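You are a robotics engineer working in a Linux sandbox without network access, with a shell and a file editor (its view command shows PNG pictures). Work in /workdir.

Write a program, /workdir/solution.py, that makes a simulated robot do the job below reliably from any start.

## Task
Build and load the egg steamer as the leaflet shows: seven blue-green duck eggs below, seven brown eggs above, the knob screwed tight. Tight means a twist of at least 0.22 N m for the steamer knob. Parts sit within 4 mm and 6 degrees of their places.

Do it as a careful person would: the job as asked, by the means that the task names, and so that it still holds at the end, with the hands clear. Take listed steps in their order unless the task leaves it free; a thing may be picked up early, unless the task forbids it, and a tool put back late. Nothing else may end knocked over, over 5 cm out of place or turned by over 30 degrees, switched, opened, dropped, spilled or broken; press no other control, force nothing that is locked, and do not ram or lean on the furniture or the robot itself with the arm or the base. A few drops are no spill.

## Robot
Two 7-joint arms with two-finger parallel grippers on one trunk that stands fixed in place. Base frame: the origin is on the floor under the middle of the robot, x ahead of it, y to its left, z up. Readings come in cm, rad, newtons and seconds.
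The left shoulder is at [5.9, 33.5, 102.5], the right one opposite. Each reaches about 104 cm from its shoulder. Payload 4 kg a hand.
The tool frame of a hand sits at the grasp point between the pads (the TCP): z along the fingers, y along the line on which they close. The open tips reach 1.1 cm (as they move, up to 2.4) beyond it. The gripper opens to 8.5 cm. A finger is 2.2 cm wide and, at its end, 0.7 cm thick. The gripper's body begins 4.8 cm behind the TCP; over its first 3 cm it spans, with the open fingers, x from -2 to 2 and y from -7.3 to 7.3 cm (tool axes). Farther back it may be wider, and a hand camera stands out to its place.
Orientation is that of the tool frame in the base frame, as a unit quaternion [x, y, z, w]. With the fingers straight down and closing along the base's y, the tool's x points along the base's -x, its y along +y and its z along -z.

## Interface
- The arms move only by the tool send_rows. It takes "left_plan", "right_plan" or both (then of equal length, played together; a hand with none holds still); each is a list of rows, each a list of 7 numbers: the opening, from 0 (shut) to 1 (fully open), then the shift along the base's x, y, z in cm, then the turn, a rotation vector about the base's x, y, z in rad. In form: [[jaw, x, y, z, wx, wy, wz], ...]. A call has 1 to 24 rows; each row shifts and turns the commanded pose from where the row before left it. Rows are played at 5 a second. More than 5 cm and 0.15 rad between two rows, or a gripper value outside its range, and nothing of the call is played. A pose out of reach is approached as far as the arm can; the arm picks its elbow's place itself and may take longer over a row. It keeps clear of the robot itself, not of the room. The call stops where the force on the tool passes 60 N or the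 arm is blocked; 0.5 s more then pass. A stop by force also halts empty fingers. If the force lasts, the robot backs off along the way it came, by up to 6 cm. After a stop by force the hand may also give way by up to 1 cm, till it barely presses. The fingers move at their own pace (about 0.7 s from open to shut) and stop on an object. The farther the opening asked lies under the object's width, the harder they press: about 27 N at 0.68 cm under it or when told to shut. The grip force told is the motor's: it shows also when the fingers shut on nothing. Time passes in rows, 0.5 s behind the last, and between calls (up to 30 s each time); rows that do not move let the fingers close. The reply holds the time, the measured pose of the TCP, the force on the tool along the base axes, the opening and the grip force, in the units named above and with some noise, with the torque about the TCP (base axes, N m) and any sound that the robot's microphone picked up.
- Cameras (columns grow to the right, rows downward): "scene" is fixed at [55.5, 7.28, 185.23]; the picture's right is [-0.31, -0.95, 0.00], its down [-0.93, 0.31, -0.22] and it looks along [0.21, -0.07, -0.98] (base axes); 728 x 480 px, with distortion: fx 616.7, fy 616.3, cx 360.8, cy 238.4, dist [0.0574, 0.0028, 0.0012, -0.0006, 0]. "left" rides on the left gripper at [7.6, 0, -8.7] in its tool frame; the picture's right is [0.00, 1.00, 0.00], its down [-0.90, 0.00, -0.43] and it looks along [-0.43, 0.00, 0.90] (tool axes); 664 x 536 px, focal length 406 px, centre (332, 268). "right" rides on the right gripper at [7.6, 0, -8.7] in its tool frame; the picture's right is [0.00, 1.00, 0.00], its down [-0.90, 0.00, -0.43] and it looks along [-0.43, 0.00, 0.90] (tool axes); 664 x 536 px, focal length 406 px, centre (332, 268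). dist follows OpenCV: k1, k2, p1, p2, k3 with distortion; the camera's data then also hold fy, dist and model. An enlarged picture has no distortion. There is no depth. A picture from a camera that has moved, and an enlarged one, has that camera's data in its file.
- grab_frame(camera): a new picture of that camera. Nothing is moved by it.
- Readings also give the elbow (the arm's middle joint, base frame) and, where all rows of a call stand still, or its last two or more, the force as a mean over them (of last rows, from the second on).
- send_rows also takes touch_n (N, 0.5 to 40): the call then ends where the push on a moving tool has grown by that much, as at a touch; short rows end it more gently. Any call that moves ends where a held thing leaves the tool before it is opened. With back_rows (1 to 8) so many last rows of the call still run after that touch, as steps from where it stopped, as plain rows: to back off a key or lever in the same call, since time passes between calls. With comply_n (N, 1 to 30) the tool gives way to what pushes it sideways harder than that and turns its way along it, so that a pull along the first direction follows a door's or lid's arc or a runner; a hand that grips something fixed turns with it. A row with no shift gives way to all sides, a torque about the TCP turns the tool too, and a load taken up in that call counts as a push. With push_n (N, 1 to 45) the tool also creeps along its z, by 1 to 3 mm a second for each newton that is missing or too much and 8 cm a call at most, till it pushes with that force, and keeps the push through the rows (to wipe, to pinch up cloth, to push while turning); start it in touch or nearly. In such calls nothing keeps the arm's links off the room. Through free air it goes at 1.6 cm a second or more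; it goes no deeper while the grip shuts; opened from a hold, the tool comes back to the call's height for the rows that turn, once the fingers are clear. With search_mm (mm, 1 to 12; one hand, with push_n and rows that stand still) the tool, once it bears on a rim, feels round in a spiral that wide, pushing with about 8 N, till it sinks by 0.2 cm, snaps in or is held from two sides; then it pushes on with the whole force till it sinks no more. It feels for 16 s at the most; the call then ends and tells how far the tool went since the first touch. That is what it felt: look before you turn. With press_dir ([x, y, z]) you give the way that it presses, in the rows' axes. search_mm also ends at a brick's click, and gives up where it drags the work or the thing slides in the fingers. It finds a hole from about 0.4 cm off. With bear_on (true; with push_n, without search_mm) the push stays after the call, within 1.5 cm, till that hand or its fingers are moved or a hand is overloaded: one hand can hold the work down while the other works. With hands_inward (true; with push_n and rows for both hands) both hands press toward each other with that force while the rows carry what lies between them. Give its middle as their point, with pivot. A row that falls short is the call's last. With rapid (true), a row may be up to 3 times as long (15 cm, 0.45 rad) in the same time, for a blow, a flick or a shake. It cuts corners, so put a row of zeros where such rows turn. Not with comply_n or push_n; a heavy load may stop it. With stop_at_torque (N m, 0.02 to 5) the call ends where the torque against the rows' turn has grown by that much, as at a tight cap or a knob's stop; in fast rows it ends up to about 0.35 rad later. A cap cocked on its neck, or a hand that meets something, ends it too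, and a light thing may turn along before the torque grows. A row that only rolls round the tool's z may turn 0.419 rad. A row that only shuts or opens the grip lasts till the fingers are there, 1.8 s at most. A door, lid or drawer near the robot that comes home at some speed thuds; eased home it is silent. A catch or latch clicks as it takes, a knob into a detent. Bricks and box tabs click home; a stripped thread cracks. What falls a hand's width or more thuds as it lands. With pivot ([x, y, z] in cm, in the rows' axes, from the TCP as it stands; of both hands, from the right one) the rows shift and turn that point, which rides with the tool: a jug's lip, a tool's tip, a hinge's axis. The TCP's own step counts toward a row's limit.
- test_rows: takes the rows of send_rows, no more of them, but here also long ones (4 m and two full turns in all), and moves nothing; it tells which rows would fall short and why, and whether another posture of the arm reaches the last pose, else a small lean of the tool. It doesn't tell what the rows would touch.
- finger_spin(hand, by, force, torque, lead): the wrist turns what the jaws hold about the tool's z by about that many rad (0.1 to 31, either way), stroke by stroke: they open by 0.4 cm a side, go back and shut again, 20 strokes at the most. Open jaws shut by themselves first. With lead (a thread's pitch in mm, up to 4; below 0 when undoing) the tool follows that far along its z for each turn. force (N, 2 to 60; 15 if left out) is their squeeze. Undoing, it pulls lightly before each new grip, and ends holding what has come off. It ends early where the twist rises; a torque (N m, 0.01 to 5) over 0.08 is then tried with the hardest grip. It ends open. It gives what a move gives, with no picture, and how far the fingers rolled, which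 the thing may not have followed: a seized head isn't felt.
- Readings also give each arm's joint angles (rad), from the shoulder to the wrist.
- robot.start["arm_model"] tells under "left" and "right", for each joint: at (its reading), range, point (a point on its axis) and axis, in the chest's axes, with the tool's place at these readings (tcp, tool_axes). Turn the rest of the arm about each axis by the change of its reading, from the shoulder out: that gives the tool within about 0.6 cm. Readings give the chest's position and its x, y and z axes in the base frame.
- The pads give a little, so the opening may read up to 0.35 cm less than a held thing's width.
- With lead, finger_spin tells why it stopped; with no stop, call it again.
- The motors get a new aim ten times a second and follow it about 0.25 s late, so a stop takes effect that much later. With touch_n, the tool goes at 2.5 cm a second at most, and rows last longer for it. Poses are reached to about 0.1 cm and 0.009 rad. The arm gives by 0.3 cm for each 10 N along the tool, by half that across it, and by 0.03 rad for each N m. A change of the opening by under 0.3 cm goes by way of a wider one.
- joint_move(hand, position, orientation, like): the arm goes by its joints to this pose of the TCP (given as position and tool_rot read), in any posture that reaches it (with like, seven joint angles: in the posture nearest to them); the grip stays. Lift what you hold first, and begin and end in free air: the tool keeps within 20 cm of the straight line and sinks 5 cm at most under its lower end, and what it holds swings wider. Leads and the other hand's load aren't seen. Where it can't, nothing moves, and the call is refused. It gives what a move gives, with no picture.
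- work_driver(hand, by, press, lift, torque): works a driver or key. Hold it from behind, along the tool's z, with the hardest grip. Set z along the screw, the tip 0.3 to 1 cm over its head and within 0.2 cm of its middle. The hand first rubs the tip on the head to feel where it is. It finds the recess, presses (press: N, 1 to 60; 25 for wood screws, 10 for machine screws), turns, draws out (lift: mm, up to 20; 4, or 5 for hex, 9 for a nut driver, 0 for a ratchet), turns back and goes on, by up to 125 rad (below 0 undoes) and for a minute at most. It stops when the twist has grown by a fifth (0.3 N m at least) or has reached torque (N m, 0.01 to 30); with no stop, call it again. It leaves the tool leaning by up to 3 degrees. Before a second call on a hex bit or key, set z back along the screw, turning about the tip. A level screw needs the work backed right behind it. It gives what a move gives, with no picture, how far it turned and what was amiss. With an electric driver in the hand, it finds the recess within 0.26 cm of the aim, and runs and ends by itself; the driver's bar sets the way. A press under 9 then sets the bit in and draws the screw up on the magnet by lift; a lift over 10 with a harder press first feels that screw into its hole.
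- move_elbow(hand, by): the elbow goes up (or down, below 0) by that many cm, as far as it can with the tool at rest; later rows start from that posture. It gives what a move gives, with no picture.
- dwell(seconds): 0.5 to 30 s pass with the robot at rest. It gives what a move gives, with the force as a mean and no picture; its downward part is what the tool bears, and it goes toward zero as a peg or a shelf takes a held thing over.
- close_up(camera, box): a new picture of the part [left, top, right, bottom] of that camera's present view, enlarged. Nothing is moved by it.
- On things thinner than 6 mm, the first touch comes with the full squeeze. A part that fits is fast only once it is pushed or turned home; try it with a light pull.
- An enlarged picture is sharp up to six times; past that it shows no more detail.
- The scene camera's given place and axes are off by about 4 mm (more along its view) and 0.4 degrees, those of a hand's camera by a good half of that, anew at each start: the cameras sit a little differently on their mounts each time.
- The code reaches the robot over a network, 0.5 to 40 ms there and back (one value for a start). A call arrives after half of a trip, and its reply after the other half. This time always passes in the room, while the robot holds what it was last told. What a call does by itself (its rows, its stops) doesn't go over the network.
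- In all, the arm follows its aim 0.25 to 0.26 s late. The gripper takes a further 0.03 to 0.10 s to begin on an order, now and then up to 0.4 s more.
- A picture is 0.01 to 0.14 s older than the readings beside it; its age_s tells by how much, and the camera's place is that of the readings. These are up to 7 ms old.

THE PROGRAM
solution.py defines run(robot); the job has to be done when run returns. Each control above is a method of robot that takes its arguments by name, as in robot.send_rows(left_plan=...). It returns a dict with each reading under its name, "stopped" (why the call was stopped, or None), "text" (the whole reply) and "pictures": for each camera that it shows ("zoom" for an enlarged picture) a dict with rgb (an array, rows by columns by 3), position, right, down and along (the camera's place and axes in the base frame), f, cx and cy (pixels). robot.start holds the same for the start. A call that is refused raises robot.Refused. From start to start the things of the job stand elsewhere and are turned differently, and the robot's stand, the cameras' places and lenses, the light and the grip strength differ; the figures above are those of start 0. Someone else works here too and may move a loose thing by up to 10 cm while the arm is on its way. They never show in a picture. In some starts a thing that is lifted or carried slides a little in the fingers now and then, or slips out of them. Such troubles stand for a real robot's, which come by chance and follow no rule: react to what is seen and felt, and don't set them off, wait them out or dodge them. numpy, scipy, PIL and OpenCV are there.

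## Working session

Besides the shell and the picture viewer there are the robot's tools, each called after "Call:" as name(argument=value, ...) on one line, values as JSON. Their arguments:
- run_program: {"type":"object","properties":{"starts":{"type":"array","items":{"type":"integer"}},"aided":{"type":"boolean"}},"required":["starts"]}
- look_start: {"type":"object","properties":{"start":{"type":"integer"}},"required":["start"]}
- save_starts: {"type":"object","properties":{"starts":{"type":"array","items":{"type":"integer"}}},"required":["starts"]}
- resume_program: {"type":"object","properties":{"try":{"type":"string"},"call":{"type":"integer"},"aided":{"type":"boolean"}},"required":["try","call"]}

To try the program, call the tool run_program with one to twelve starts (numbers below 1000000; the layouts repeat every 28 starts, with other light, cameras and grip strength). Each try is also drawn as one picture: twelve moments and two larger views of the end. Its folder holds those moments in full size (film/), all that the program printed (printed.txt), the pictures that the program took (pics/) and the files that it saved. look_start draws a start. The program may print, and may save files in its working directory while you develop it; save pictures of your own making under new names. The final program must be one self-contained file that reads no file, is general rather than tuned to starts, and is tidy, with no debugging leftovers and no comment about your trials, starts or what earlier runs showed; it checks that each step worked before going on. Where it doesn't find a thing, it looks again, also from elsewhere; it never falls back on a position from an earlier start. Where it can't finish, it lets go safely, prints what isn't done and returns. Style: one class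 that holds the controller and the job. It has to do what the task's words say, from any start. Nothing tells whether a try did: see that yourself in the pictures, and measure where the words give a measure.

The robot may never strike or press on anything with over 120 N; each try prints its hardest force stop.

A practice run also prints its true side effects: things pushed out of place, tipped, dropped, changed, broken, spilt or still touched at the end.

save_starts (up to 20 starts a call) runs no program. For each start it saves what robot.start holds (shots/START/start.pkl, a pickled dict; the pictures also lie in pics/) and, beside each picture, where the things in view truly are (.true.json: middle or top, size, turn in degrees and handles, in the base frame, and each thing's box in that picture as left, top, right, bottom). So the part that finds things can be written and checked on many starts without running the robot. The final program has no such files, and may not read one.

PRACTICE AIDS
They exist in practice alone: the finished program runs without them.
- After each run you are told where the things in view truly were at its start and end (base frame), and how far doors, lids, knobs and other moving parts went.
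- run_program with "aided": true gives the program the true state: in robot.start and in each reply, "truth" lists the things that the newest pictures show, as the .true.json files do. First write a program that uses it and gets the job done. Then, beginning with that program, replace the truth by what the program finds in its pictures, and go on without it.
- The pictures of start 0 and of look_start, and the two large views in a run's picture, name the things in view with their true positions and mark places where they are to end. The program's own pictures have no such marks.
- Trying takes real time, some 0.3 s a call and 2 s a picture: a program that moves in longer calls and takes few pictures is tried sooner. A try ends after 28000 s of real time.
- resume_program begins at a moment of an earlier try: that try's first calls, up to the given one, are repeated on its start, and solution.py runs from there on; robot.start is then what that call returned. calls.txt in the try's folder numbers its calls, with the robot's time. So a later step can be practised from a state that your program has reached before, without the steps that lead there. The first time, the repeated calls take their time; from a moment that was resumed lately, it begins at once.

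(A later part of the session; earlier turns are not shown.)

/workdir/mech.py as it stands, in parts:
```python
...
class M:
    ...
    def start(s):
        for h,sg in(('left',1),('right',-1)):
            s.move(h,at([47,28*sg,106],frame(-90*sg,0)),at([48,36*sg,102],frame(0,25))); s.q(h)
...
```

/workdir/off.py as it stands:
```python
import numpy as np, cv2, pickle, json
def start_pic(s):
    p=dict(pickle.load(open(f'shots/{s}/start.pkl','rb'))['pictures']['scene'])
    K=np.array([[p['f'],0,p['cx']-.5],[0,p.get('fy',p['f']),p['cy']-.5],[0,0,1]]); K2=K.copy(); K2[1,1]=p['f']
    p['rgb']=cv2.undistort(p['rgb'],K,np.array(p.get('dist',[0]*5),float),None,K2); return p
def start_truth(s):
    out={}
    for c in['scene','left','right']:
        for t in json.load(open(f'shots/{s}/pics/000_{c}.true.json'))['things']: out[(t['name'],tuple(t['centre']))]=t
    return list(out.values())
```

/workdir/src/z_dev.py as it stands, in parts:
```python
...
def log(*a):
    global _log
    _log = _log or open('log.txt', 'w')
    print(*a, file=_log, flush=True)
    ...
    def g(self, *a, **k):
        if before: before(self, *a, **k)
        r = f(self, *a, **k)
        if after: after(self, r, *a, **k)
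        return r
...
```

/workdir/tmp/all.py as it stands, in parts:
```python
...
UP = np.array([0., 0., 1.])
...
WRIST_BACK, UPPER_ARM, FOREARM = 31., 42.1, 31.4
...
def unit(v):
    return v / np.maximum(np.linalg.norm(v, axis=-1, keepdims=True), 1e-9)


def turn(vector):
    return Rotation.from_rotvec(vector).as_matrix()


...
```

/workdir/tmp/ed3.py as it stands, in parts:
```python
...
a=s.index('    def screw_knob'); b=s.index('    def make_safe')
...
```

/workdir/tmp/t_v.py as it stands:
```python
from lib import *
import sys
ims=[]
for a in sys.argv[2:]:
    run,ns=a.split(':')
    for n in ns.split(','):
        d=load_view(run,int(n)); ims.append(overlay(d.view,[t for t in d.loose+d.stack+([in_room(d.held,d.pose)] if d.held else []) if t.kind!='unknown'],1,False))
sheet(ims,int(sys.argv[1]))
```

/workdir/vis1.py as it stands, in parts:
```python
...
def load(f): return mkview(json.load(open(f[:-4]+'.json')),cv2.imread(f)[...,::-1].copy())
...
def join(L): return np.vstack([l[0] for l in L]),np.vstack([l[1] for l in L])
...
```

```bash
cd /workdir && ./lg 018_start62 "short" 6,60p 2>/dev/null | head -0; grep -n "STEP short" -A60 runs/018_start62/log.txt | grep -v "  S \(duck\|hen\|plate\|.*tray\)\|T duck\|T hen\|T egg\|close_up\|settled" | sed "s/send_ //; s/ g[0-9.]* / /; s/  */ /g" | cut -c1-200 | head -50; ./py tmp/t_v.py 3 018_start62:12,14,21,22,23,24
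```

```text
156:STEP short spacer 0 t=94.5 wall=175 call=56
157- t=101.3 r n=5 [58.23 -8.16 80.98] [39. 52. -0.] F[-0.4, -0.1, -0.4] T[0.02, -0.02, 0.01] w3.5 q[-0.2 1. -0.7 2.2 -0.1 -0.7 0.8] 
158- grasp short spacer right cost -1.62 jaw 3.5 hold [-0.34 0. 1.98] tilt 52 of 61
161- view 14
162-TROUBLE RuntimeError: the short spacer is not where it was expected last fit short spacer [63.86 -4.92 75.9 ] 0.13 ['do_job', 'do_step', 'thread', 'take_part', 'pick', 'find']
163- t=103.5 r n=1 [58.25 -8.15 80.99] [39. 52. -0.] F[-0.2, -0.1, 0.5] T[0.0, 0.0, 0.0] w4.31 q[-0.2 1. -0.7 2.2 -0.1 -0.7 0.8] 
164- t=105.2 r n=6 [ 55.82 -10.16 83.55] [39. 52. -0.] F[-0.7, -1.2, -0.2] T[-0.02, 0.01, -0.03] w4.31 q[-0.3 0.9 -0.7 2.3 -0. -0.7 0.7] 
165- t=108.7 r n=13 [ 37.96 -42.9 98.07] [-0. -0. -0.] F[0.5, 0.3, -0.5] T[-0.03, 0.01, 0.02] w4.31 q[-0.1 0.1 0.2 1.9 -0. 1.1 0.3] 
168- view 15
169- T steamer foot [80.0, 5.0, 83.1] yaw -90.0 tilt 0
170- T short spacer [63.0, 0.9, 75.9] yaw 81.0 tilt 0
179- T long spacer [67.0, 3.9, 76.7] yaw 110.0 tilt 0
185- t=119.6 r n=15 [53.77 -2.32 84.54] [57. 65. -1.] F[-0.5, 0.6, -0.7] T[0.0, 0.02, -0.02] w4.31 q[ 0.3 0.9 0.1 2.2 -2.4 1.2 3.1] 
188- view 16
189- speck [59.25 6.25 77.15] [('knob', 0.0, 75.1, 0.73), ('short spacer', 0.0, 75.1, 0.28), ('short spacer', 90.0, 74.9, 0.24), ('sleeve', 90.0, 75.1, 0.21)]
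190- speck [59.25 6.25 77.15] [('sleeve', 90.0, 75.9, 0.15), ('sleeve', 90.0, 75.1, 0.14), ('short spacer', 90.0, 75.7, 0.14), ('short spacer', 0.0, 75.9, 0.13)]
191- t=128.9 r n=8 [ 65.39 -16.74 84.64] [15. 65. 1.] F[0.4, 0.2, 0.2] T[0.01, 0.01, 0.01] w4.31 q[ 0.7 1. 0.7 2.2 -2.9 1.2 2.5] 
194- view 17
195- speck [ 75.25 -14. 77.15] [('sleeve', 0.0, 76.2, 0.92), ('long spacer', 0.0, 76.8, 0.58), ('sleeve', 90.0, 75.1, 0.47), ('short spacer', 90.0, 74.9, 0.42)]
196- speck [ 75.25 -14. 77.15] [('short spacer', 90.0, 74.9, 0.32), ('long spacer', 90.0, 74.9, 0.14), ('long spacer', 0.0, 76.8, 0.02), ('short spacer', 0.0, 75.1, -0.0)]
197- t=136.8 r n=7 [56.59 -7.19 84.5 ] [51. 65. -0.] F[-0.1, -0.9, 0.3] T[-0.01, 0.01, 0.01] w4.31 q[ 0.6 1. 0.7 2.3 -2.4 1.5 2.7] 
200- view 18
201- speck [63. 0.75 77.15] [('short spacer', 0.0, 75.9, 0.81), ('short spacer', 90.0, 75.7, 0.36), ('long spacer', 90.0, 75.7, 0.3), ('long spacer', 0.0, 77.5, 0.27)]
202- speck [63. 0.75 77.15] [('long spacer', 0.0, 76.8, 0.71), ('long spacer', 0.0, 77.5, 0.59), ('long spacer', 90.0, 75.7, 0.09)]
203-survey {'scene': array([-0.11, 0.66, 0.17, 0. , -0. , -0.01]), 'right': array([-0.02, -0.02, 0.27, -0. , -0. , -0. ]), 'left': array([-0.01, -0.16, -0.19, 0.01, -0. , -0. ])}
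204- S foot [79.93 5.03 74.7 ] yaw -0 lean 0.0 score 0.87
205- S rod [79.93 5.03 83.12] yaw 0 lean 0.0 score 0.00
210- S board [63.45 4.99 74.4 ] yaw 90 lean 0.0 score 0.93
--
229:STEP short spacer 0 t=137.8 wall=249 call=78
230- t=146.8 r n=7 [61.84 -4.97 81.05] [79. 52. -0.] F[0.0, -0.6, 0.3] T[0.01, 0.02, -0.01] w3.53 q[ 0.5 1.1 0.8 1.6 -1.8 1.4 2.4] 
231- grasp short spacer right cost -1.38 jaw 3.5 hold [-0.34 0. 1.98] tilt 52 of 53
234- view 19
235- find short spacer score 0.84 at [63. 0.9 75.9] d [ 0.01 -0.04 -0. ] turn [0. 0. 4.]
236- t=151.7 r n=15 [62.72 -0.43 77.39] [79. 52. -0.] F[-0.4, -0.8, 0.5] T[0.03, -0.02, 0.0] w3.53 q[ 0.6 1.2 0.7 1.6 -1.8 1.4 2.4] {'touch_n': 4} 
237- t=153.3 r n=1 [62.83 -0.45 77.4 ] [79. 52. -0.] F[-0.4, -0.3, 0.2] T[0.02, 0.02, 0.0] w1.88 q[ 0.6 1.2 0.7 1.6 -1.8 1.4 2.4] 
238- t=154.9 r n=5 [62.68 -0.51 80.43] [79. 52. -0.] F[-0.3, 0.0, -0.4] T[-0.02, -0.01, -0.02] w1.88 q[ 0.6 1.1 0.8 1.6 -1.8 1.4 2.3] 
239- t=158.1 r n=9 [72.62 1.25 96.14] [28. 52. -0.] F[-0.2, -0.7, 0.5] T[-0.05, -0.02, -0.02] w1.88 q[ 1. 0.8 0.9 1.6 -1.8 0.5 1.4] 
242- view 20
243- hold short spacer [-0.35 0. 1.99] score 0.77 -> d [-0.02 -0.11 0.1 ] turn [-0.03 -0.16 -0.04]
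245- view 21
246- find rod score 0.72 at [79.98 5.09 83.12] d [ 0.05 0.06 -0. ] turn [0. 0. 0.]
247- t=162.4 r n=6 [78.78 4.21 95.48] [28. 52. -0.] F[0.0, -0.5, 1.1] T[0.01, -0.03, 0.03] w1.88 q[ 0.9 1. 0.9 1.3 -1.6 0.5 1.2] 
248- t=165.0 r n=10 [78.79 4.27 93.65] [28. 52. -0.] F[-0.8, 0.2, -1.3] T[0.01, -0.01, 0.03] w1.88 q[ 0.9 1. 0.9 1.4 -1.7 0.5 1.2] {'touch_n': 2.5} 
249- t=166.1 r n=22 [78.8 4.27 93.58] [27. 53. -0.] F[-1.2, 0.1, -0.3] T[0.01, 0.03, 0.0] w1.88 q[ 0.9 1. 0.9 1.4 -1.7 0.5 1.2] {'touch_n': 7, 'comply_n': 1.2} ['stopped in row 3 (right hand): the for
250- t=167.2 r n=23 [78.79 4.26 93.57] [28. 53. -0.] F[-1.0, -0.3, 0.8] T[0.02, 0.04, -0.01] w1.88 q[ 0.9 1. 0.9 1.4 -1.8 0.5 1.3] {'touch_n': 7, 'comply_n': 1.2} ['stopped in row 3 (right hand): the 
251- t=168.3 r n=23 [78.77 4.25 93.56] [27. 53. 0.] F[0.4, 0.2, 0.2] T[-0.01, 0.0, -0.02] w1.88 q[ 0.9 1. 0.8 1.4 -1.8 0.5 1.3] {'touch_n': 7, 'comply_n': 1.2} ['stopped in row 3 (right hand): the for
252- t=169.4 r n=23 [78.76 4.25 93.55] [27. 54. 0.] F[-0.2, -0.1, 0.0] T[0.03, 0.01, 0.02] w1.88 q[ 0.9 1. 0.8 1.4 -1.8 0.5 1.3] {'touch_n': 7, 'comply_n': 1.2} ['stopped in row 3 (right hand): the fo
253- t=170.5 r n=23 [78.73 4.25 93.42] [27. 54. 1.] F[-0.2, 0.2, -0.3] T[-0.01, 0.02, 0.01] w1.88 q[ 0.9 1. 0.8 1.4 -1.9 0.5 1.4] {'touch_n': 7, 'comply_n': 1.2} ['stopped in row 3 (right hand): the f
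254- t=174.6 r n=24 [78.75 4.3 91.22] [27. 54. 0.] F[0.3, 0.9, -1.2] T[0.02, -0.01, 0.0] w1.88 q[ 0.9 1. 0.8 1.4 -2. 0.5 1.5] {'touch_n': 3} ['stopped in row 18 (right hand): the forc']
```

View /workdir/tmp/m1.png

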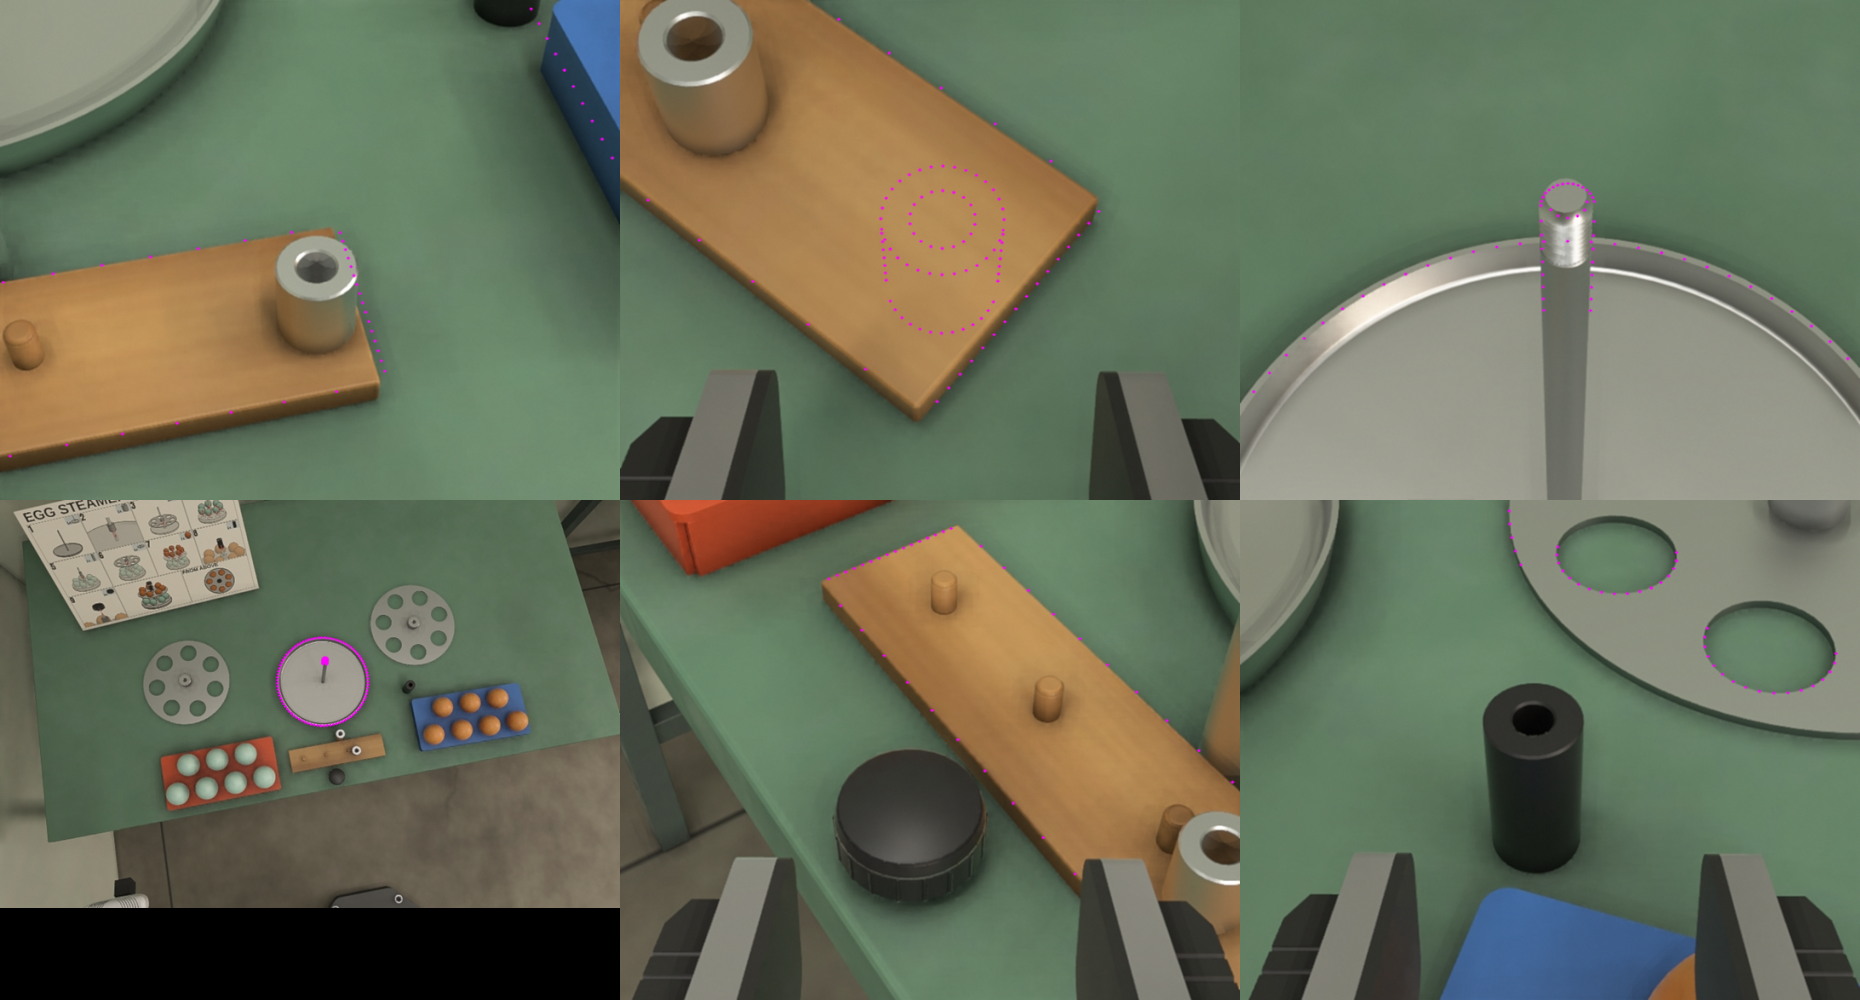

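```bash
cd /workdir && cat > lg <<'E'
#!/bin/bash
# lg run step_regex [sed range] : compact log of a step
grep -v "^    S \|^    T \(duck\|hen\)\|close_up\|settled\|^survey" /workdir/runs/$1/log.txt | awk -v p="^STEP $2" '/^STEP/{on=($0~p)} on' | sed "s/send_ //; s/'stopped in row \([0-9]*\)[^]]\{0,22\}\([^]]*\)/STOP \1 \2/; s/ g[0-9.]* / /; s/  */ /g; s/[{}']//g; ${Q:-s/ q\[[^]]*\]//}" | grep -v "^ T ${T:-}" | cut -c1-${W:-190} | sed -n "${3:-1,60}p"
E
T=xx W=330 ./lg 018_start56 "plate 10" 1,32; T=xx ./lg 018_start56 "long" | tail -14
```

```text
STEP plate 10 t=437.6 wall=686 call=259
 t=442.3 l n=17 [37.95 43.13 98.09] [ 0. 0. -0.] F[0.6, 0.5, -0.7] T[-0.03, 0.05, 0.02] w3.28 
 t=447.1 r n=18 [ 92.43 -26.18 80.6 ] [ 4. 52. 0.] F[0.5, -0.1, 0.6] T[-0.01, 0.0, -0.03] w4.19 
 grasp plate right cost -2.33 jaw 4.2 hold [-0.77 0. 2.03] tilt 52 of 10
 view 45
 find plate score 0.95 at [ 98.25 -25.74 75. ] d [0.02 0.02 0. ] turn [-0. -0.01 0.12]
 t=451.9 r n=15 [ 97.18 -25.93 76.87] [ 5. 52. 0.] F[0.9, -0.4, 0.5] T[0.03, 0.03, 0.0] w4.19 touch_n: 4 
 t=453.3 r n=1 [ 97.17 -25.86 76.98] [ 5. 52. 0.] F[0.0, -0.7, 0.2] T[0.07, 0.06, 0.02] w2.41 
 t=454.9 r n=5 [ 97.13 -25.83 79.97] [ 5. 52. 0.] F[-0.2, -0.1, -1.4] T[0.0, 0.01, -0.01] w2.41 
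 t=459.1 r n=13 [69.8 -4.17 96.55] [25. 52. -1.] F[-0.1, -0.2, -2.5] T[0.01, 0.04, -0.01] w2.41 
 view 46
 hold plate [-0.89 0. 2.07] score 0.86 -> d [ 0.02 0.02 -0.03] turn [ 1.81 0.08 -1.56]
 view 47
 find rod score 0.57 at [85.24 2.96 83.13] d [ 0.14 -0.01 0. ] turn [ 0. 0. -0.]
 t=464.1 r n=10 [84.48 2.51 95.78] [24. 52. 0.] F[0.3, 0.9, -2.0] T[-0.01, 0.02, 0.01] w2.41 
 t=465.6 r n=10 [84.42 2.54 95.3 ] [24. 52. 0.] F[0.7, -0.5, -0.3] T[0.0, 0.02, -0.02] w2.41 touch_n: 2.5 [STOP 5 ce]
 t=469.2 r n=3 [84.26 2.55 93.67] [24. 52. 0.] F[-0.4, 0.4, -0.3] T[-0.02, 0.0, -0.01] w2.41 push_n: 4, search_mm: 3, press_dir: [0, 0, -1] [the right tool went since the first touch: [-0.05, 0.03, -1.24], STOP 3 and bears again, or is held from two sides; the commanded pose is now the measured one]
 t=470.4 r n=10 [84.2 2.52 93.32] [24. 52. 0.] F[0.6, 0.7, -3.5] T[0.0, -0.05, -0.03] w2.41 touch_n: 7, comply_n: 1.2 [STOP 3 ce]
 t=473.4 r n=10 [84.23 2.52 88.15] [24. 52. 0.] F[0.0, 0.2, -2.2] T[-0.02, 0.03, 0.01] w2.41 touch_n: 7, comply_n: 1.2 
 t=474.5 r n=12 [84.23 2.52 88.1 ] [24. 52. 0.] F[-1.0, -0.8, -1.5] T[-0.04, 0.03, 0.01] w2.41 touch_n: 3 [STOP 3 ce]
TROUBLE RuntimeError: the plate does not reach its seat last fit rod [85.24 2.96 83.13] 0.57 [do_job, do_step, thread]
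 t=477.4 r n=12 [84.26 2.59 96.78] [24. 52. 0.] F[-0.1, 0.2, -1.7] T[0.0, 0.04, 0.0] w2.41 
 t=482.1 r n=13 [ 97.2 -25.73 79.91] [ 5. 52. 0.] F[0.5, -0.7, -1.8] T[-0.03, 0.02, 0.01] w2.41 
 t=485.6 r n=13 [ 97.23 -25.93 76.98] [ 5. 52. -0.] F[-0.3, 0.0, 0.0] T[0.09, 0.02, 0.02] w2.41 touch_n: 3 [STOP 13 c]
 t=486.5 r n=1 [ 97.15 -25.93 77.01] [ 5. 52. -0.] F[1.6, 0.6, 0.3] T[-0.02, -0.01, 0.0] w3.45 
 t=489.0 r n=6 [ 92.48 -26.23 82.13] [ 5. 52. -0.] F[-0.1, 0.7, 0.3] T[0.0, 0.03, -0.01] w3.45 
 t=489.9 r n=1 [ 92.49 -26.32 82.12] [ 5. 52. -0.] F[0.6, -0.2, -0.9] T[-0.03, 0.0, 0.0] w4.3 
 t=491.7 r n=6 [ 89.32 -26.54 84.64] [ 5. 52. -0.] F[-0.5, 0.1, -0.4] T[0.03, 0.03, 0.0] w4.3 
 t=496.0 r n=17 [ 37.92 -42.98 98.05] [0. 0. 0.] F[0.7, -0.5, -0.4] T[-0.02, 0.02, 0.0] w4.3 
 view 48
 T steamer foot [85.1, 2.9, 83.1] yaw -99.0 tilt 0
 T short spacer [85.2, 2.9, 75.9] yaw -95.0 tilt 0
 hold long spacer [-1.06 0. 2.61] score 0.87 -> d [ 0. -0.01 0.09] turn [ 0.21 -0.32 0.27]
 view 44
 find rod score 0.78 at [85.1 2.98 83.12] d [-0.04 0.06 -0. ] turn [ 0. -0. 0.]
 t=424.9 l n=6 [83.7 3.55 98.04] [-21. 52. -0.] F[0.1, 1.8, -1.3] T[-0.05, -0.02, -0.03] w1.9 
 t=427.4 l n=10 [83.73 3.53 96. ] [-21. 52. -0.] F[0.6, 0.2, -0.5] T[0.01, 0.02, 0.03] w1.9 touch_n: 2.5 
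 t=432.8 l n=17 [83.71 3.5 84.7 ] [-21. 52. -0.] F[-0.1, -0.5, -0.3] T[-0.01, 0.02, 0.03] w1.9 touch_n: 7, comply_n: 1.2 
 t=435.0 l n=10 [83.72 3.47 84.17] [-21. 52. -0.] F[0.2, -0.1, -0.2] T[-0.01, -0.02, -0.01] w1.9 touch_n: 3 [STOP 8 e ]
 t=435.9 l n=1 [83.72 3.47 84.14] [-21. 52. -0.] F[-0.5, 0.4, 0.0] T[0.0, -0.02, 0.04] w3.28 
 t=437.6 l n=6 [79.31 5.31 89.39] [-21. 52. -0.] F[0.1, -0.2, 0.3] T[0.01, 0.02, 0.02] w3.28 
 t=437.6 grab_frame scene
 T steamer foot [85.1, 2.9, 83.1] yaw -99.0 tilt 0
 T short spacer [85.2, 2.9, 75.9] yaw -95.0 tilt 0
 T egg plate [85.1, 2.9, 78.0] yaw -71.0 tilt 0
 T long spacer [85.1, 2.9, 81.7] yaw 107.0 tilt 0
```

```bash
cd /workdir && grep -n " 47[0-9]\.\| 46[0-9]\." runs/018_start56/calls.txt | cut -c1-200; grep -n " 16[2-7]\.\| 29[6-9]\." runs/018_start62/calls.txt | cut -c1-200; head -5 runs/018_start62/calls.txt; python3 - <<'E'
import pickle
d=pickle.load(open('shots/0/start.pkl','rb'))
print(d['arm_model']['right'])
E
```

```text
271:271 460.1 s dwell
272:272 460.2 s close_up
273:273 461.4 s dwell
274:274 461.5 s close_up
275:275 464.1 s send_rows
276:276 465.6 s send_rows
277:277 469.2 s send_rows
278:278 470.4 s send_rows
279:279 473.4 s send_rows
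280:280 474.5 s send_rows
281:281 477.4 s send_rows
282:282 478.9 s test_rows
92:92 162.4 s send_rows
93:93 165.0 s send_rows
94:94 166.1 s send_rows
95:95 167.2 s send_rows
162:162 298.1 s send_rows
163:163 299.2 s send_rows
1 7.6 s joint_move
2 7.8 s test_rows
3 7.8 s test_rows
4 7.9 s test_rows
5 9.0 s send_rows
{'at': [-0.13491, 0.31713, -0.78365, 1.44391, 0.22288, 1.47131, 2.49582], 'range': [[-3.05433, 3.05433], [-2.19911, 2.19911], [-3.05433, 3.05433], [0.03491, 2.53073], [-3.05433, 3.05433], [-2.04204, 2.04204], [-3.05433, 3.05433]], 'point': [[6.0, -33.0, -12.84], [5.93, -33.53, 0.0], [12.34, -35.05, 19.99], [18.48, -35.43, 40.12], [34.68, -22.44, 38.2], [43.09, -16.08, 37.15], [43.09, -16.06, 20.4]], 'axis': [[0.0, 0.0, 1.0], [0.1346, 0.9909, 0.0], [-0.309, 0.042, -0.9501], [-0.5693, 0.7921, 0.2201], [-0.7948, -0.5987, 0.0989], [-0.6017, 0.7987, 0.0001], [-0.0003, -0.0004, 1.0]], 'slides': [False, False, False, False, False, False, False], 'tcp': [43.09, -16.06, 6.2], 'tool_axes': [[-1.0, 0.0001, -0.0003], [0.0001, 1.0, 0.0004], [0.0003, 0.0004, -1.0]]}
```

```bash
cd /workdir && cat > solution.py <<'E'
import numpy as np
def run(robot):
    s=robot.start
    h='right' if s['right_gripper_width']<2.7 else 'left'
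    jaw=(2.58-.8)/8.5
    def show(tag,r,full=False):
        print(tag,r['t'],r[h+'_position'],'F',r[h+'_wrist_force'],'T',r[h+'_wrist_torque'],r[h+'_gripper_width'],[l for l in r['text'].split('\n') if not l.startswith(('t:','left_','right_','chest','truth'))] if full else '')
    def step(d,**k):
        return robot.send_rows(**{h+'_plan':[[jaw,*d,0,0,0]]+[[jaw,0,0,0,0,0,0]]*(0 if k else 4)},**k)
    show('start',robot.dwell(seconds=1))
    for i in range(9):
        r=step([0,0,-.08]); show('down',r)
        if r[h+'_wrist_force'][2]>12: break
    for i in range(3): show('up',step([0,0,.15]))
    for d in ([.06,0,0],[-.12,0,0],[.06,0,0],[0,.06,0],[0,-.12,0],[0,.06,0]): show(str(d),step(d))
    r=robot.send_rows(**{h+'_plan':[[jaw,0,0,-.15,0,0,0]]*10},touch_n=3); show('touch',r,True)
    r=robot.send_rows(**{h+'_plan':[[jaw,0,0,0,0,0,0]]*3},push_n=4,search_mm=2,press_dir=[0,0,-1]); show('search',r,True)
    r=robot.move_elbow(hand=h,by=15); show('elbow',r,True); print(s[h+'_elbow'],r[h+'_elbow'],r[h+'_joint angles'])
    print(robot.test_rows(**{h+'_plan':[[jaw,0,0,10,0,0,0]]}))
E
```

```text
(no output)
```

Call:
resume_program(try="018_start56", call=279)

```text
start 56: the program ran to its end; ended at 509 s after 23 calls; force stops 0; side effects: er plate1 is still touched; picture: runs/019_start56/film.png
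truly, at the start (base frame, cm): steamer foot middle [85.1, 2.9, 83.1], turned -99.0 degrees; short spacer middle [64.8, 8.6, 75.9], turned -87.0 degrees; duck egg middle [63.1, 38.2, 77.8], turned 7.0 degrees; duck egg middle [62.9, 32.0, 77.8], turned -11.0 degrees; duck egg middle [62.7, 25.8, 77.8], turned 7.0 degrees; duck egg middle [62.5, 19.6, 77.8], turned 22.0 degrees; duck egg middle [68.6, 34.9, 77.9], turned 5.0 degrees; duck egg middle [68.4, 28.7, 77.8], turned 178.0 degrees; duck egg middle [68.2, 22.5, 77.9], turned -8.0 degrees; egg plate middle [87.5, 29.3, 75.0], turned 8.0 degrees; long spacer middle [70.0, -10.2, 76.7], turned 82.0 degrees; hen egg middle [63.0, -20.5, 77.4], turned 86.0 degrees; hen egg middle [62.5, -26.7, 77.5], turned -47.0 degrees; hen egg middle [62.1, -32.9, 77.5], turned 39.0 degrees; hen egg middle [61.7, -39.1, 77.4], turned -151.0 degrees; hen egg middle [68.3, -24.0, 77.5], turned 16.0 degrees
truly, at the end (base frame, cm): steamer foot middle [85.1, 3.0, 83.1], turned -99.0 degrees; short spacer middle [85.2, 2.9, 75.9], turned -158.0 degrees; duck egg middle [63.1, 38.2, 77.8], turned 7.0 degrees; duck egg middle [62.9, 32.0, 77.8], turned -11.0 degrees; duck egg middle [62.7, 25.8, 77.8], turned 7.0 degrees; duck egg middle [62.5, 19.6, 77.8], turned 22.0 degrees; duck egg middle [68.6, 34.9, 77.9], turned 5.0 degrees; duck egg middle [68.4, 28.7, 77.8], turned 178.0 degrees; duck egg middle [68.2, 22.5, 77.9], turned -8.0 degrees; egg plate middle [85.1, 2.9, 78.0], turned 2.0 degrees; long spacer middle [70.0, -10.2, 76.7], turned 82.0 degrees; hen egg middle [63.0, -20.5, 77.4], turned 86.0 degrees; hen egg middle [62.5, -26.7, 77.5], turned -47.0 degrees; hen egg middle [62.1, -32.9, 77.5], turned 39.0 degrees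; hen egg middle [61.7, -39.1, 77.4], turned -151.0 degrees; hen egg middle [68.3, -24.0, 77.5], turned 16.0 degrees
start 466.3 [84.22, 2.59, 93.38] F [0.3, -1.3, -0.6] T [-0.04, 0.02, -0.01] 2.39 
down 467.8 [84.21, 2.56, 93.32] F [-0.4, -0.3, -1.9] T [0.01, 0.04, 0.02] 2.39 
down 469.4 [84.23, 2.56, 93.21] F [-0.5, -0.2, -1.9] T [-0.03, 0.05, 0.0] 2.39 
down 470.9 [84.21, 2.55, 93.16] F [-0.8, -0.1, -1.3] T [0.0, 0.03, 0.04] 2.39 
down 472.4 [84.23, 2.55, 93.09] F [-0.3, -0.2, -0.9] T [0.0, 0.0, -0.01] 2.39 
down 473.9 [84.24, 2.52, 92.98] F [-0.5, 0.3, -1.3] T [-0.03, 0.01, 0.01] 2.39 
down 475.5 [84.22, 2.53, 92.92] F [-0.2, -0.8, -2.2] T [-0.03, 0.0, -0.04] 2.39 
down 477.0 [84.24, 2.55, 92.83] F [-1.2, 0.1, -1.6] T [0.0, 0.01, -0.02] 2.39 
down 478.5 [84.25, 2.58, 92.76] F [-0.3, -0.1, -1.6] T [-0.02, 0.0, 0.0] 2.39 
down 480.1 [84.22, 2.56, 92.7] F [-1.2, -0.3, -2.2] T [-0.02, 0.01, 0.02] 2.39 
up 481.6 [84.21, 2.55, 92.85] F [0.7, -0.1, -1.6] T [-0.04, -0.01, 0.02] 2.39 
up 483.1 [84.24, 2.57, 93.01] F [0.1, 0.0, -1.7] T [-0.03, 0.0, -0.03] 2.39 
up 484.7 [84.22, 2.57, 93.16] F [-0.3, -0.4, -2.3] T [-0.03, 0.01, 0.03] 2.39 
[0.06, 0, 0] 486.2 [84.22, 2.57, 93.14] F [-0.6, -0.4, -1.7] T [-0.03, 0.05, -0.04] 2.39 
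[-0.12, 0, 0] 487.7 [84.14, 2.51, 93.17] F [0.7, 0.1, -1.8] T [0.01, 0.03, 0.02] 2.39 
[0.06, 0, 0] 490.0 [84.2, 2.59, 93.17] F [-0.1, -1.0, -2.2] T [-0.04, 0.0, -0.04] 2.39 
[0, 0.06, 0] 491.5 [84.2, 2.59, 93.17] F [0.6, -3.1, -2.6] T [-0.09, -0.01, -0.02] 2.39 
[0, -0.12, 0] 493.1 [84.19, 2.59, 93.24] F [-0.3, -0.9, -2.7] T [-0.02, 0.01, 0.01] 2.39 
[0, 0.06, 0] 494.6 [84.2, 2.59, 93.22] F [-0.8, -1.5, -1.8] T [-0.04, 0.05, -0.01] 2.39 
touch 495.7 [84.21, 2.55, 93.01] F [-0.8, -1.4, -1.2] T [-0.02, 0.02, 0.01] 2.39 ["right joints allow a turn about the tool's z of: [4.014, -4.014]", "stopped in row 3 (right hand): the force on the tool changed by as much as was asked; the commanded pose now lies on the row's line, as far along as the tool got"]
search 508.2 [84.24, 2.58, 87.56] F [-1.1, -3.2, -1.4] T [-0.02, 0.01, -0.01] 2.39 ["right joints allow a turn about the tool's z of: [4.363, -4.189]"]
elbow 509.0 [84.24, 2.58, 87.56] F [-0.9, -2.6, -1.6] T [0.0, -0.01, -0.02] 2.39 ['right hand out of reach, approached as far as the arm can: row 1']
[35.66, -16.51, 127.01] [38.62, -18.24, 124.77] [0.447, 1.016, 0.049, 1.176, -0.764, 0.047, 0.75]
{'stopped': None, 'text': 'every row is in reach', 'every row is in reach': '', 'pictures': {}}
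```

Call:
resume_program(try="018_start62", call=162)

```text
start 62: the program ran to its end; ended at 341 s after 23 calls; force stops 0; side effects: er plate0 is still touched; picture: runs/020_start62/film.png
truly, at the start (base frame, cm): steamer foot middle [80.0, 5.0, 83.1], turned -90.0 degrees; short spacer middle [63.0, -4.4, 75.9], turned 81.0 degrees; duck egg middle [60.9, 40.1, 77.8], turned 9.0 degrees; duck egg middle [60.9, 33.9, 77.8], turned -9.0 degrees; duck egg middle [60.9, 27.7, 77.8], turned 9.0 degrees; duck egg middle [60.9, 21.5, 77.8], turned 24.0 degrees; duck egg middle [66.5, 37.0, 77.9], turned 7.0 degrees; duck egg middle [66.5, 30.8, 77.8], turned -180.0 degrees; duck egg middle [66.5, 24.6, 77.9], turned -6.0 degrees; egg plate middle [85.8, 35.6, 75.0], turned 27.0 degrees; long spacer middle [67.0, 3.9, 76.7], turned 110.0 degrees; hen egg middle [63.3, -16.3, 77.4], turned 88.0 degrees; hen egg middle [63.1, -22.5, 77.5], turned -44.0 degrees; hen egg middle [63.0, -28.7, 77.5], turned 42.0 degrees; hen egg middle [62.8, -34.9, 77.4], turned -148.0 degrees; hen egg middle [68.8, -19.5, 77.5], turned 18.0 degrees
truly, at the end (base frame, cm): steamer foot middle [80.0, 5.0, 83.1], turned -90.0 degrees; short spacer middle [80.0, 4.9, 75.9], turned 30.0 degrees; duck egg middle [60.9, 40.1, 77.8], turned 9.0 degrees; duck egg middle [60.9, 33.9, 77.8], turned -9.0 degrees; duck egg middle [60.9, 27.7, 77.8], turned 9.0 degrees; duck egg middle [60.9, 21.5, 77.8], turned 24.0 degrees; duck egg middle [66.5, 37.0, 77.9], turned 7.0 degrees; duck egg middle [66.5, 30.8, 77.8], turned -180.0 degrees; duck egg middle [66.5, 24.6, 77.9], turned -6.0 degrees; egg plate middle [80.0, 5.0, 81.9], turned 2.0 degrees; long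 spacer middle [67.0, 3.9, 76.7], turned 110.0 degrees; hen egg middle [63.3, -16.3, 77.4], turned 88.0 degrees; hen egg middle [63.1, -22.5, 77.5], turned -44.0 degrees; hen egg middle [63.0, -28.7, 77.5], turned 42.0 degrees; hen egg middle [62.8, -34.9, 77.4], turned -148.0 degrees; hen egg middle [68.8, -19.5, 77.5], turned 18.0 degrees
start 296.3 [78.86, 5.54, 93.79] F [0.0, -1.9, -0.8] T [-0.04, 0.02, 0.0] 2.4 
down 297.9 [78.88, 5.53, 93.65] F [-0.3, -1.6, -1.0] T [0.0, 0.0, -0.02] 2.4 
down 299.4 [78.83, 5.52, 93.65] F [2.7, -0.9, 0.0] T [-0.04, -0.03, 0.02] 2.4 
down 301.0 [78.83, 5.52, 93.64] F [-0.3, 0.2, 2.1] T [-0.04, -0.07, -0.01] 2.4 
down 302.5 [78.8, 5.53, 93.66] F [-0.3, 0.2, 3.7] T [-0.01, -0.04, 0.01] 2.4 
down 304.0 [78.81, 5.53, 93.67] F [-0.9, 0.4, 3.7] T [-0.03, -0.05, 0.01] 2.4 
down 305.6 [78.82, 5.53, 93.67] F [-0.6, 0.2, 4.4] T [-0.04, -0.01, 0.0] 2.4 
down 307.1 [78.82, 5.53, 93.66] F [-0.9, -0.3, 5.8] T [-0.06, -0.05, 0.04] 2.4 
down 308.7 [78.83, 5.53, 93.66] F [-1.4, 0.9, 5.0] T [-0.02, -0.01, 0.0] 2.4 
down 310.2 [78.82, 5.51, 92.61] F [2.9, -0.7, -1.9] T [-0.03, -0.01, 0.01] 2.4 
up 311.7 [78.83, 5.5, 93.24] F [0.4, 0.5, -2.0] T [0.04, 0.01, 0.01] 2.4 
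up 313.3 [78.85, 5.49, 93.33] F [0.4, 0.8, -2.3] T [0.0, 0.0, 0.0] 2.4 
up 314.8 [78.86, 5.48, 93.44] F [0.4, 0.0, -2.6] T [0.02, 0.0, 0.02] 2.4 
[0.06, 0, 0] 316.4 [78.91, 5.47, 93.47] F [-2.8, -1.5, -2.4] T [-0.02, 0.04, -0.05] 2.4 
[-0.12, 0, 0] 317.9 [78.82, 5.5, 93.53] F [-0.2, 0.1, -1.5] T [0.0, 0.0, 0.02] 2.4 
[0.06, 0, 0] 319.4 [78.83, 5.5, 93.45] F [-0.2, -1.0, -1.7] T [0.04, 0.04, 0.03] 2.4 
[0, 0.06, 0] 321.0 [78.85, 5.52, 93.43] F [-0.2, -1.4, -1.3] T [-0.03, 0.0, -0.02] 2.4 
[0, -0.12, 0] 322.5 [78.86, 5.51, 93.47] F [-0.1, -0.9, -1.4] T [0.02, 0.05, 0.0] 2.4 
[0, 0.06, 0] 324.1 [78.86, 5.51, 93.49] F [-0.9, -0.1, -1.4] T [0.04, 0.03, 0.01] 2.4 
touch 326.6 [78.89, 5.5, 91.91] F [-0.5, 0.4, -2.2] T [-0.01, -0.01, -0.03] 2.4 ["left joints allow a turn about the tool's z of: [6.109, -6.109]"]
search 339.1 [78.89, 5.49, 83.87] F [-1.0, 0.0, -2.6] T [-0.02, 0.07, 0.01] 2.4 ["left joints allow a turn about the tool's z of: [6.109, -6.109]"]
elbow 341.1 [78.89, 5.5, 83.88] F [-0.2, 0.6, -1.7] T [0.02, 0.05, -0.03] 2.4 ['left hand out of reach, approached as far as the arm can: row 1']
[34.02, 24.54, 132.89] [38.24, 22.39, 127.79] [0.332, 0.935, -0.031, 1.527, 0.017, -0.225, 0.007]
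{'stopped': None, 'text': 'every row is in reach', 'every row is in reach': '', 'pictures': {}}
```

```bash
cd /workdir && cat > tmp/t_el.py <<'E'
from lib import *
import re,sys
M=pickle.load(open('shots/0/start.pkl','rb'))['arm_model']
def fk(h,q):
    m=M[h]; P=np.array(m['point']+[m['tcp']],float); A=np.array(m['axis'],float); 
    for i in range(7):
        R=turn(unit(A[i])*(q[i]-m['at'][i])); P[i+1:]=P[i]+(P[i+1:]-P[i])@R.T; A[i+1:]=A[i+1:]@R.T
    return P+[0,0,102.5]
def sag(P):
    arm=P[5]-P[1]; L=np.linalg.norm(arm); c=(FOREARM**2+L**2-UPPER_ARM**2)/(2*FOREARM*L)
    f=turn(np.arccos(np.clip(c,-1,1))*unit(np.cross(UP,arm)))@unit(arm); return (P[5]-FOREARM*f)[2]-P[3][2]
for run in sys.argv[1:]:
    out=[];cur=None
    for l in open(f'runs/{run}/log.txt'):
        if l.startswith('STEP') or cur is None: cur=[l.split()[1][:4] if l.startswith('STEP') else 'srv',[]]; out.append(cur)
        m=re.search(r' ([lr]) n=.* q\[(.*?)\]',l)
        if m:
            q=np.array(m.group(2).split(),float); P=fk({'l':'left','r':'right'}[m.group(1)],q); cur[1].append([P[3][2],sag(P),abs(q[2]),abs(q[4]),abs(q[6])])
    print(run,' '.join(f'{n}:{a[:,0].min():.0f}/{a[:,1].max():.0f}/{a[:,3].max():.1f}/{a[:,4].max():.1f}' for n,a in [(n,np.array(a)) for n,a in out if a]))
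E
./py tmp/t_el.py 018_start5{6,7,8,9} 018_start6{1,2,3,7}; grep "leant" runs/018_start67/log.txt | cut -c100-500 | head -2; grep -n "speck\|view\|NO WAY" runs/018_start67/log.txt | sed -n 10,32p | cut -c1-150
```

```text
018_start56 srv:121/3/1.4/2.6 shor:110/9/0.5/1.5 plat:122/0/0.2/0.4 duck:118/10/0.5/1.0 duck:118/5/0.5/1.5 duck:118/5/0.6/0.8 duck:118/5/0.6/0.8 duck:118/9/0.6/0.8 duck:118/9/0.5/0.8 duck:122/2/0.5/0.4 long:125/0/0.5/0.3 plat:114/1/1.5/0.8 plat:114/7/2.5/2.7 hen:117/3/0.3/1.4 hen:121/6/0.2/1.2 hen:122/3/0.4/0.8 hen:122/4/0.5/1.2 hen:122/10/0.7/0.9 hen:118/10/0.7/0.9 hen:109/16/2.0/2.8 slee:109/19/1.4/2.2 knob:109/16/2.4/3.1 tigh:113/4/0.2/1.1
018_start57 srv:102/25/3.0/2.8 shor:114/8/2.5/1.9 plat:122/6/0.7/0.7 duck:122/10/0.5/1.1 duck:122/7/0.6/1.2 duck:126/6/0.8/0.8 duck:122/6/0.6/0.9 duck:122/8/0.6/0.7 duck:122/8/0.6/0.7 duck:129/2/0.7/0.7 long:126/4/1.2/0.2 plat:122/0/0.2/0.3 hen:126/9/0.7/0.9 hen:125/5/0.5/1.7 hen:128/4/0.2/1.3 hen:129/3/0.3/1.1 hen:126/8/0.6/0.8 hen:126/6/0.7/0.9 hen:121/3/2.0/2.1 slee:121/9/2.6/1.8 knob:113/18/1.8/3.0 tigh:109/21/2.5/3.1 tigh:114/9/0.5/1.3
018_start58 srv:118/1/1.5/2.5 shor:118/1/1.6/1.1 plat:114/6/1.4/1.6 plat:109/18/2.2/2.3 duck:110/22/1.3/1.5 duck:110/13/1.2/2.2 duck:114/10/1.3/1.2 duck:117/8/2.2/3.0 duck:105/18/2.3/3.0 duck:109/17/1.7/2.8 duck:113/18/1.5/2.0 long:109/21/1.3/2.1 plat:110/10/2.5/2.0 hen:118/9/0.5/1.1 hen:121/4/0.5/1.6 hen:121/3/0.4/1.2 hen:122/5/0.6/0.8 hen:121/3/0.4/1.4 hen:122/3/0.4/1.3 hen:121/8/2.2/2.8 slee:129/1/2.4/3.1 knob:121/5/2.7/3.1 tigh:109/10/2.8/2.4
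018_start59 srv:125/4/3.0/3.0 shor:117/3/2.5/2.9 plat:121/3/2.3/2.3 duck:113/12/1.5/2.4 duck:109/20/1.0/1.4 duck:117/6/0.8/1.3 duck:121/3/0.8/1.1 duck:121/3/0.6/1.7 duck:121/3/0.6/1.5 duck:125/0/0.6/0.7 long:118/10/0.9/1.2 plat:118/7/1.0/1.0 hen:118/4/0.2/1.4 hen:125/7/0.2/1.2 hen:125/5/0.1/1.2 hen:125/5/0.2/1.4 hen:122/4/0.5/1.1 hen:122/8/0.6/0.8 hen:113/11/0.5/1.1 slee:125/2/0.7/0.6 knob:118/7/0.8/1.1 tigh:113/5/0.3/1.2
018_start61 srv:125/2/0.8/2.6 shor:122/1/0.3/0.4 plat:121/0/0.4/0.3 duck:117/11/0.9/1.5 duck:121/6/0.7/1.7 duck:121/4/0.6/0.9 duck:122/3/0.2/0.7 duck:122/6/0.3/1.0 duck:122/6/0.5/1.1 duck:129/2/0.7/0.3 long:122/8/1.2/0.1 plat:118/0/0.0/0.3 hen:122/5/0.5/0.8 hen:125/3/0.4/1.7 hen:122/5/0.7/1.0 hen:122/6/0.9/1.6 hen:122/8/0.9/1.0 hen:122/8/0.9/1.0 hen:101/22/1.9/2.7 slee:113/13/1.4/2.1 knob:113/14/2.6/2.1 knob:121/3/0.9/1.0 tigh:114/7/0.4/1.2
018_start62 srv:114/16/1.1/2.5 shor:125/5/2.9/3.1 shor:106/22/2.0/2.4 shor:114/9/1.0/1.6 plat:102/26/0.5/1.6 plat:122/18/2.2/2.3 duck:122/9/0.4/1.1 duck:122/6/0.6/1.3 duck:122/6/0.7/0.9 duck:122/5/0.6/1.0 duck:118/9/0.6/0.7 duck:118/9/0.5/0.8 duck:125/2/0.5/0.1 long:128/1/0.2/0.3 plat:118/0/0.1/0.3 hen:125/8/0.5/0.9 hen:122/5/0.6/1.7 hen:122/7/0.8/0.9 hen:122/6/0.8/1.2 hen:118/10/0.7/1.0 hen:118/8/0.8/0.9 hen:96/28/2.0/2.8 slee:109/17/1.4/2.1 knob:113/16/2.5/3.1 tigh:114/8/0.4/1.3
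018_start63 srv:129/1/1.4/0.5 shor:110/9/2.7/2.2 plat:122/0/0.3/0.4 duck:125/8/0.6/0.8 duck:122/5/0.5/1.5 duck:125/5/0.4/1.1 duck:122/5/0.5/0.7 duck:122/8/0.6/0.8 duck:122/6/0.6/0.7 duck:129/2/0.7/0.7 long:125/5/0.5/0.7 plat:118/2/1.4/0.7 plat:117/4/2.7/2.3 hen:114/14/0.9/1.3 hen:126/8/0.8/1.8 hen:128/6/0.7/1.4 hen:126/8/0.9/1.1 hen:129/5/0.7/1.7 hen:126/6/0.6/1.4 hen:101/22/1.8/1.9 slee:122/8/2.5/2.0 knob:121/9/0.8/1.1 tigh:113/10/0.6/1.3
018_start67 srv:106/19/3.1/2.9
.5 g0.0 q[-1.1  1.4 -1.1  2.   3.1  0.6 -1.8]  ['the left upper arm leant on something, up to 35 N', 'hardest press of base, trunk or arm so far: 33 N', 'stops so far: 1', 'stopped in row 8 (left hand): the arm was blocked (upper arm on something outside); the commanded pose is now the measured one']
5 g0.1 q[-1.1  1.4 -1.2  2.1  3.   0.6 -1.7]  ['the left upper arm leant on something, up to 59 N', 'hardest press of base, trunk or arm so far: 58 N', 'stops so far: 2', 'stopped in row 4 (left hand): the arm was blocked (upper arm on something outside); the commanded pose is now the measured one']
108:  view 10
109:    speck [54.   -4.25 77.15] [('knob', 0.0, 75.1, 0.77), ('short spacer', 90.0, 74.9, 0.33), ('sleeve', 90.0, 75.9, 0.31), ('short spacer', 0.0, 
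110:    speck [54.   -4.25 77.15] [('sleeve', 90.0, 75.1, 0.42), ('sleeve', 90.0, 75.9, 0.31), ('short spacer', 90.0, 74.9, 0.23), ('sleeve', 0.0, 76.
114:  view 11
115:    speck [63.5  -5.5  77.15] [('long spacer', 0.0, 76.7, 0.84), ('sleeve', 0.0, 76.2, 0.54), ('short spacer', 90.0, 74.9, 0.41), ('sleeve', 90.0,
116:    speck [63.5  -5.5  77.15] [('sleeve', 90.0, 75.1, 0.15), ('sleeve', 0.0, 77.0, 0.04), ('short spacer', 90.0, 74.9, 0.01), ('short spacer', 0.0
120:  view 12
121:    speck [62.5   6.75 77.15] [('sleeve', 90.0, 75.1, 0.29), ('short spacer', 0.0, 75.1, 0.22), ('sleeve', 0.0, 76.2, 0.11), ('short spacer', 90.0
125:  view 13
126:    speck [52.75  1.   77.15] [('sleeve', 0.0, 76.2, 0.93), ('short spacer', 90.0, 74.9, 0.63), ('sleeve', 90.0, 75.1, 0.47), ('short spacer', 0.0
127:    speck [52.75  1.   77.15] [('short spacer', 0.0, 75.9, 0.1), ('short spacer', 90.0, 74.9, 0.01)]
131:  view 14
135:  view 15
136:    speck [99.75 48.75 77.15] [('short spacer', 0.0, 75.1, 0.23), ('short spacer', 90.0, 74.9, 0.16)]
140:  view 16
141:    speck [99.5  46.   77.15] [('short spacer', 90.0, 74.9, 0.21), ('short spacer', 0.0, 75.1, 0.13)]
144:  view 17
145:    speck [62.25  7.   77.15] [('short spacer', 0.0, 75.1, 0.23), ('short spacer', 90.0, 74.9, 0.13)]
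149:  view 18
150:    speck [99.5  44.   77.15] [('short spacer', 90.0, 74.9, 0.26), ('short spacer', 0.0, 75.1, 0.16)]
153:  view 19
154:    speck [99.25 42.   77.15] [('short spacer', 0.0, 75.1, 0.18), ('short spacer', 90.0, 74.9, 0.16)]
156:TROUBLE RuntimeError: the left hand did not get where it was sent last fit short spacer [102.48  45.21  75.74] 0.2 ['do_job', 'do_step', 'survey',
```

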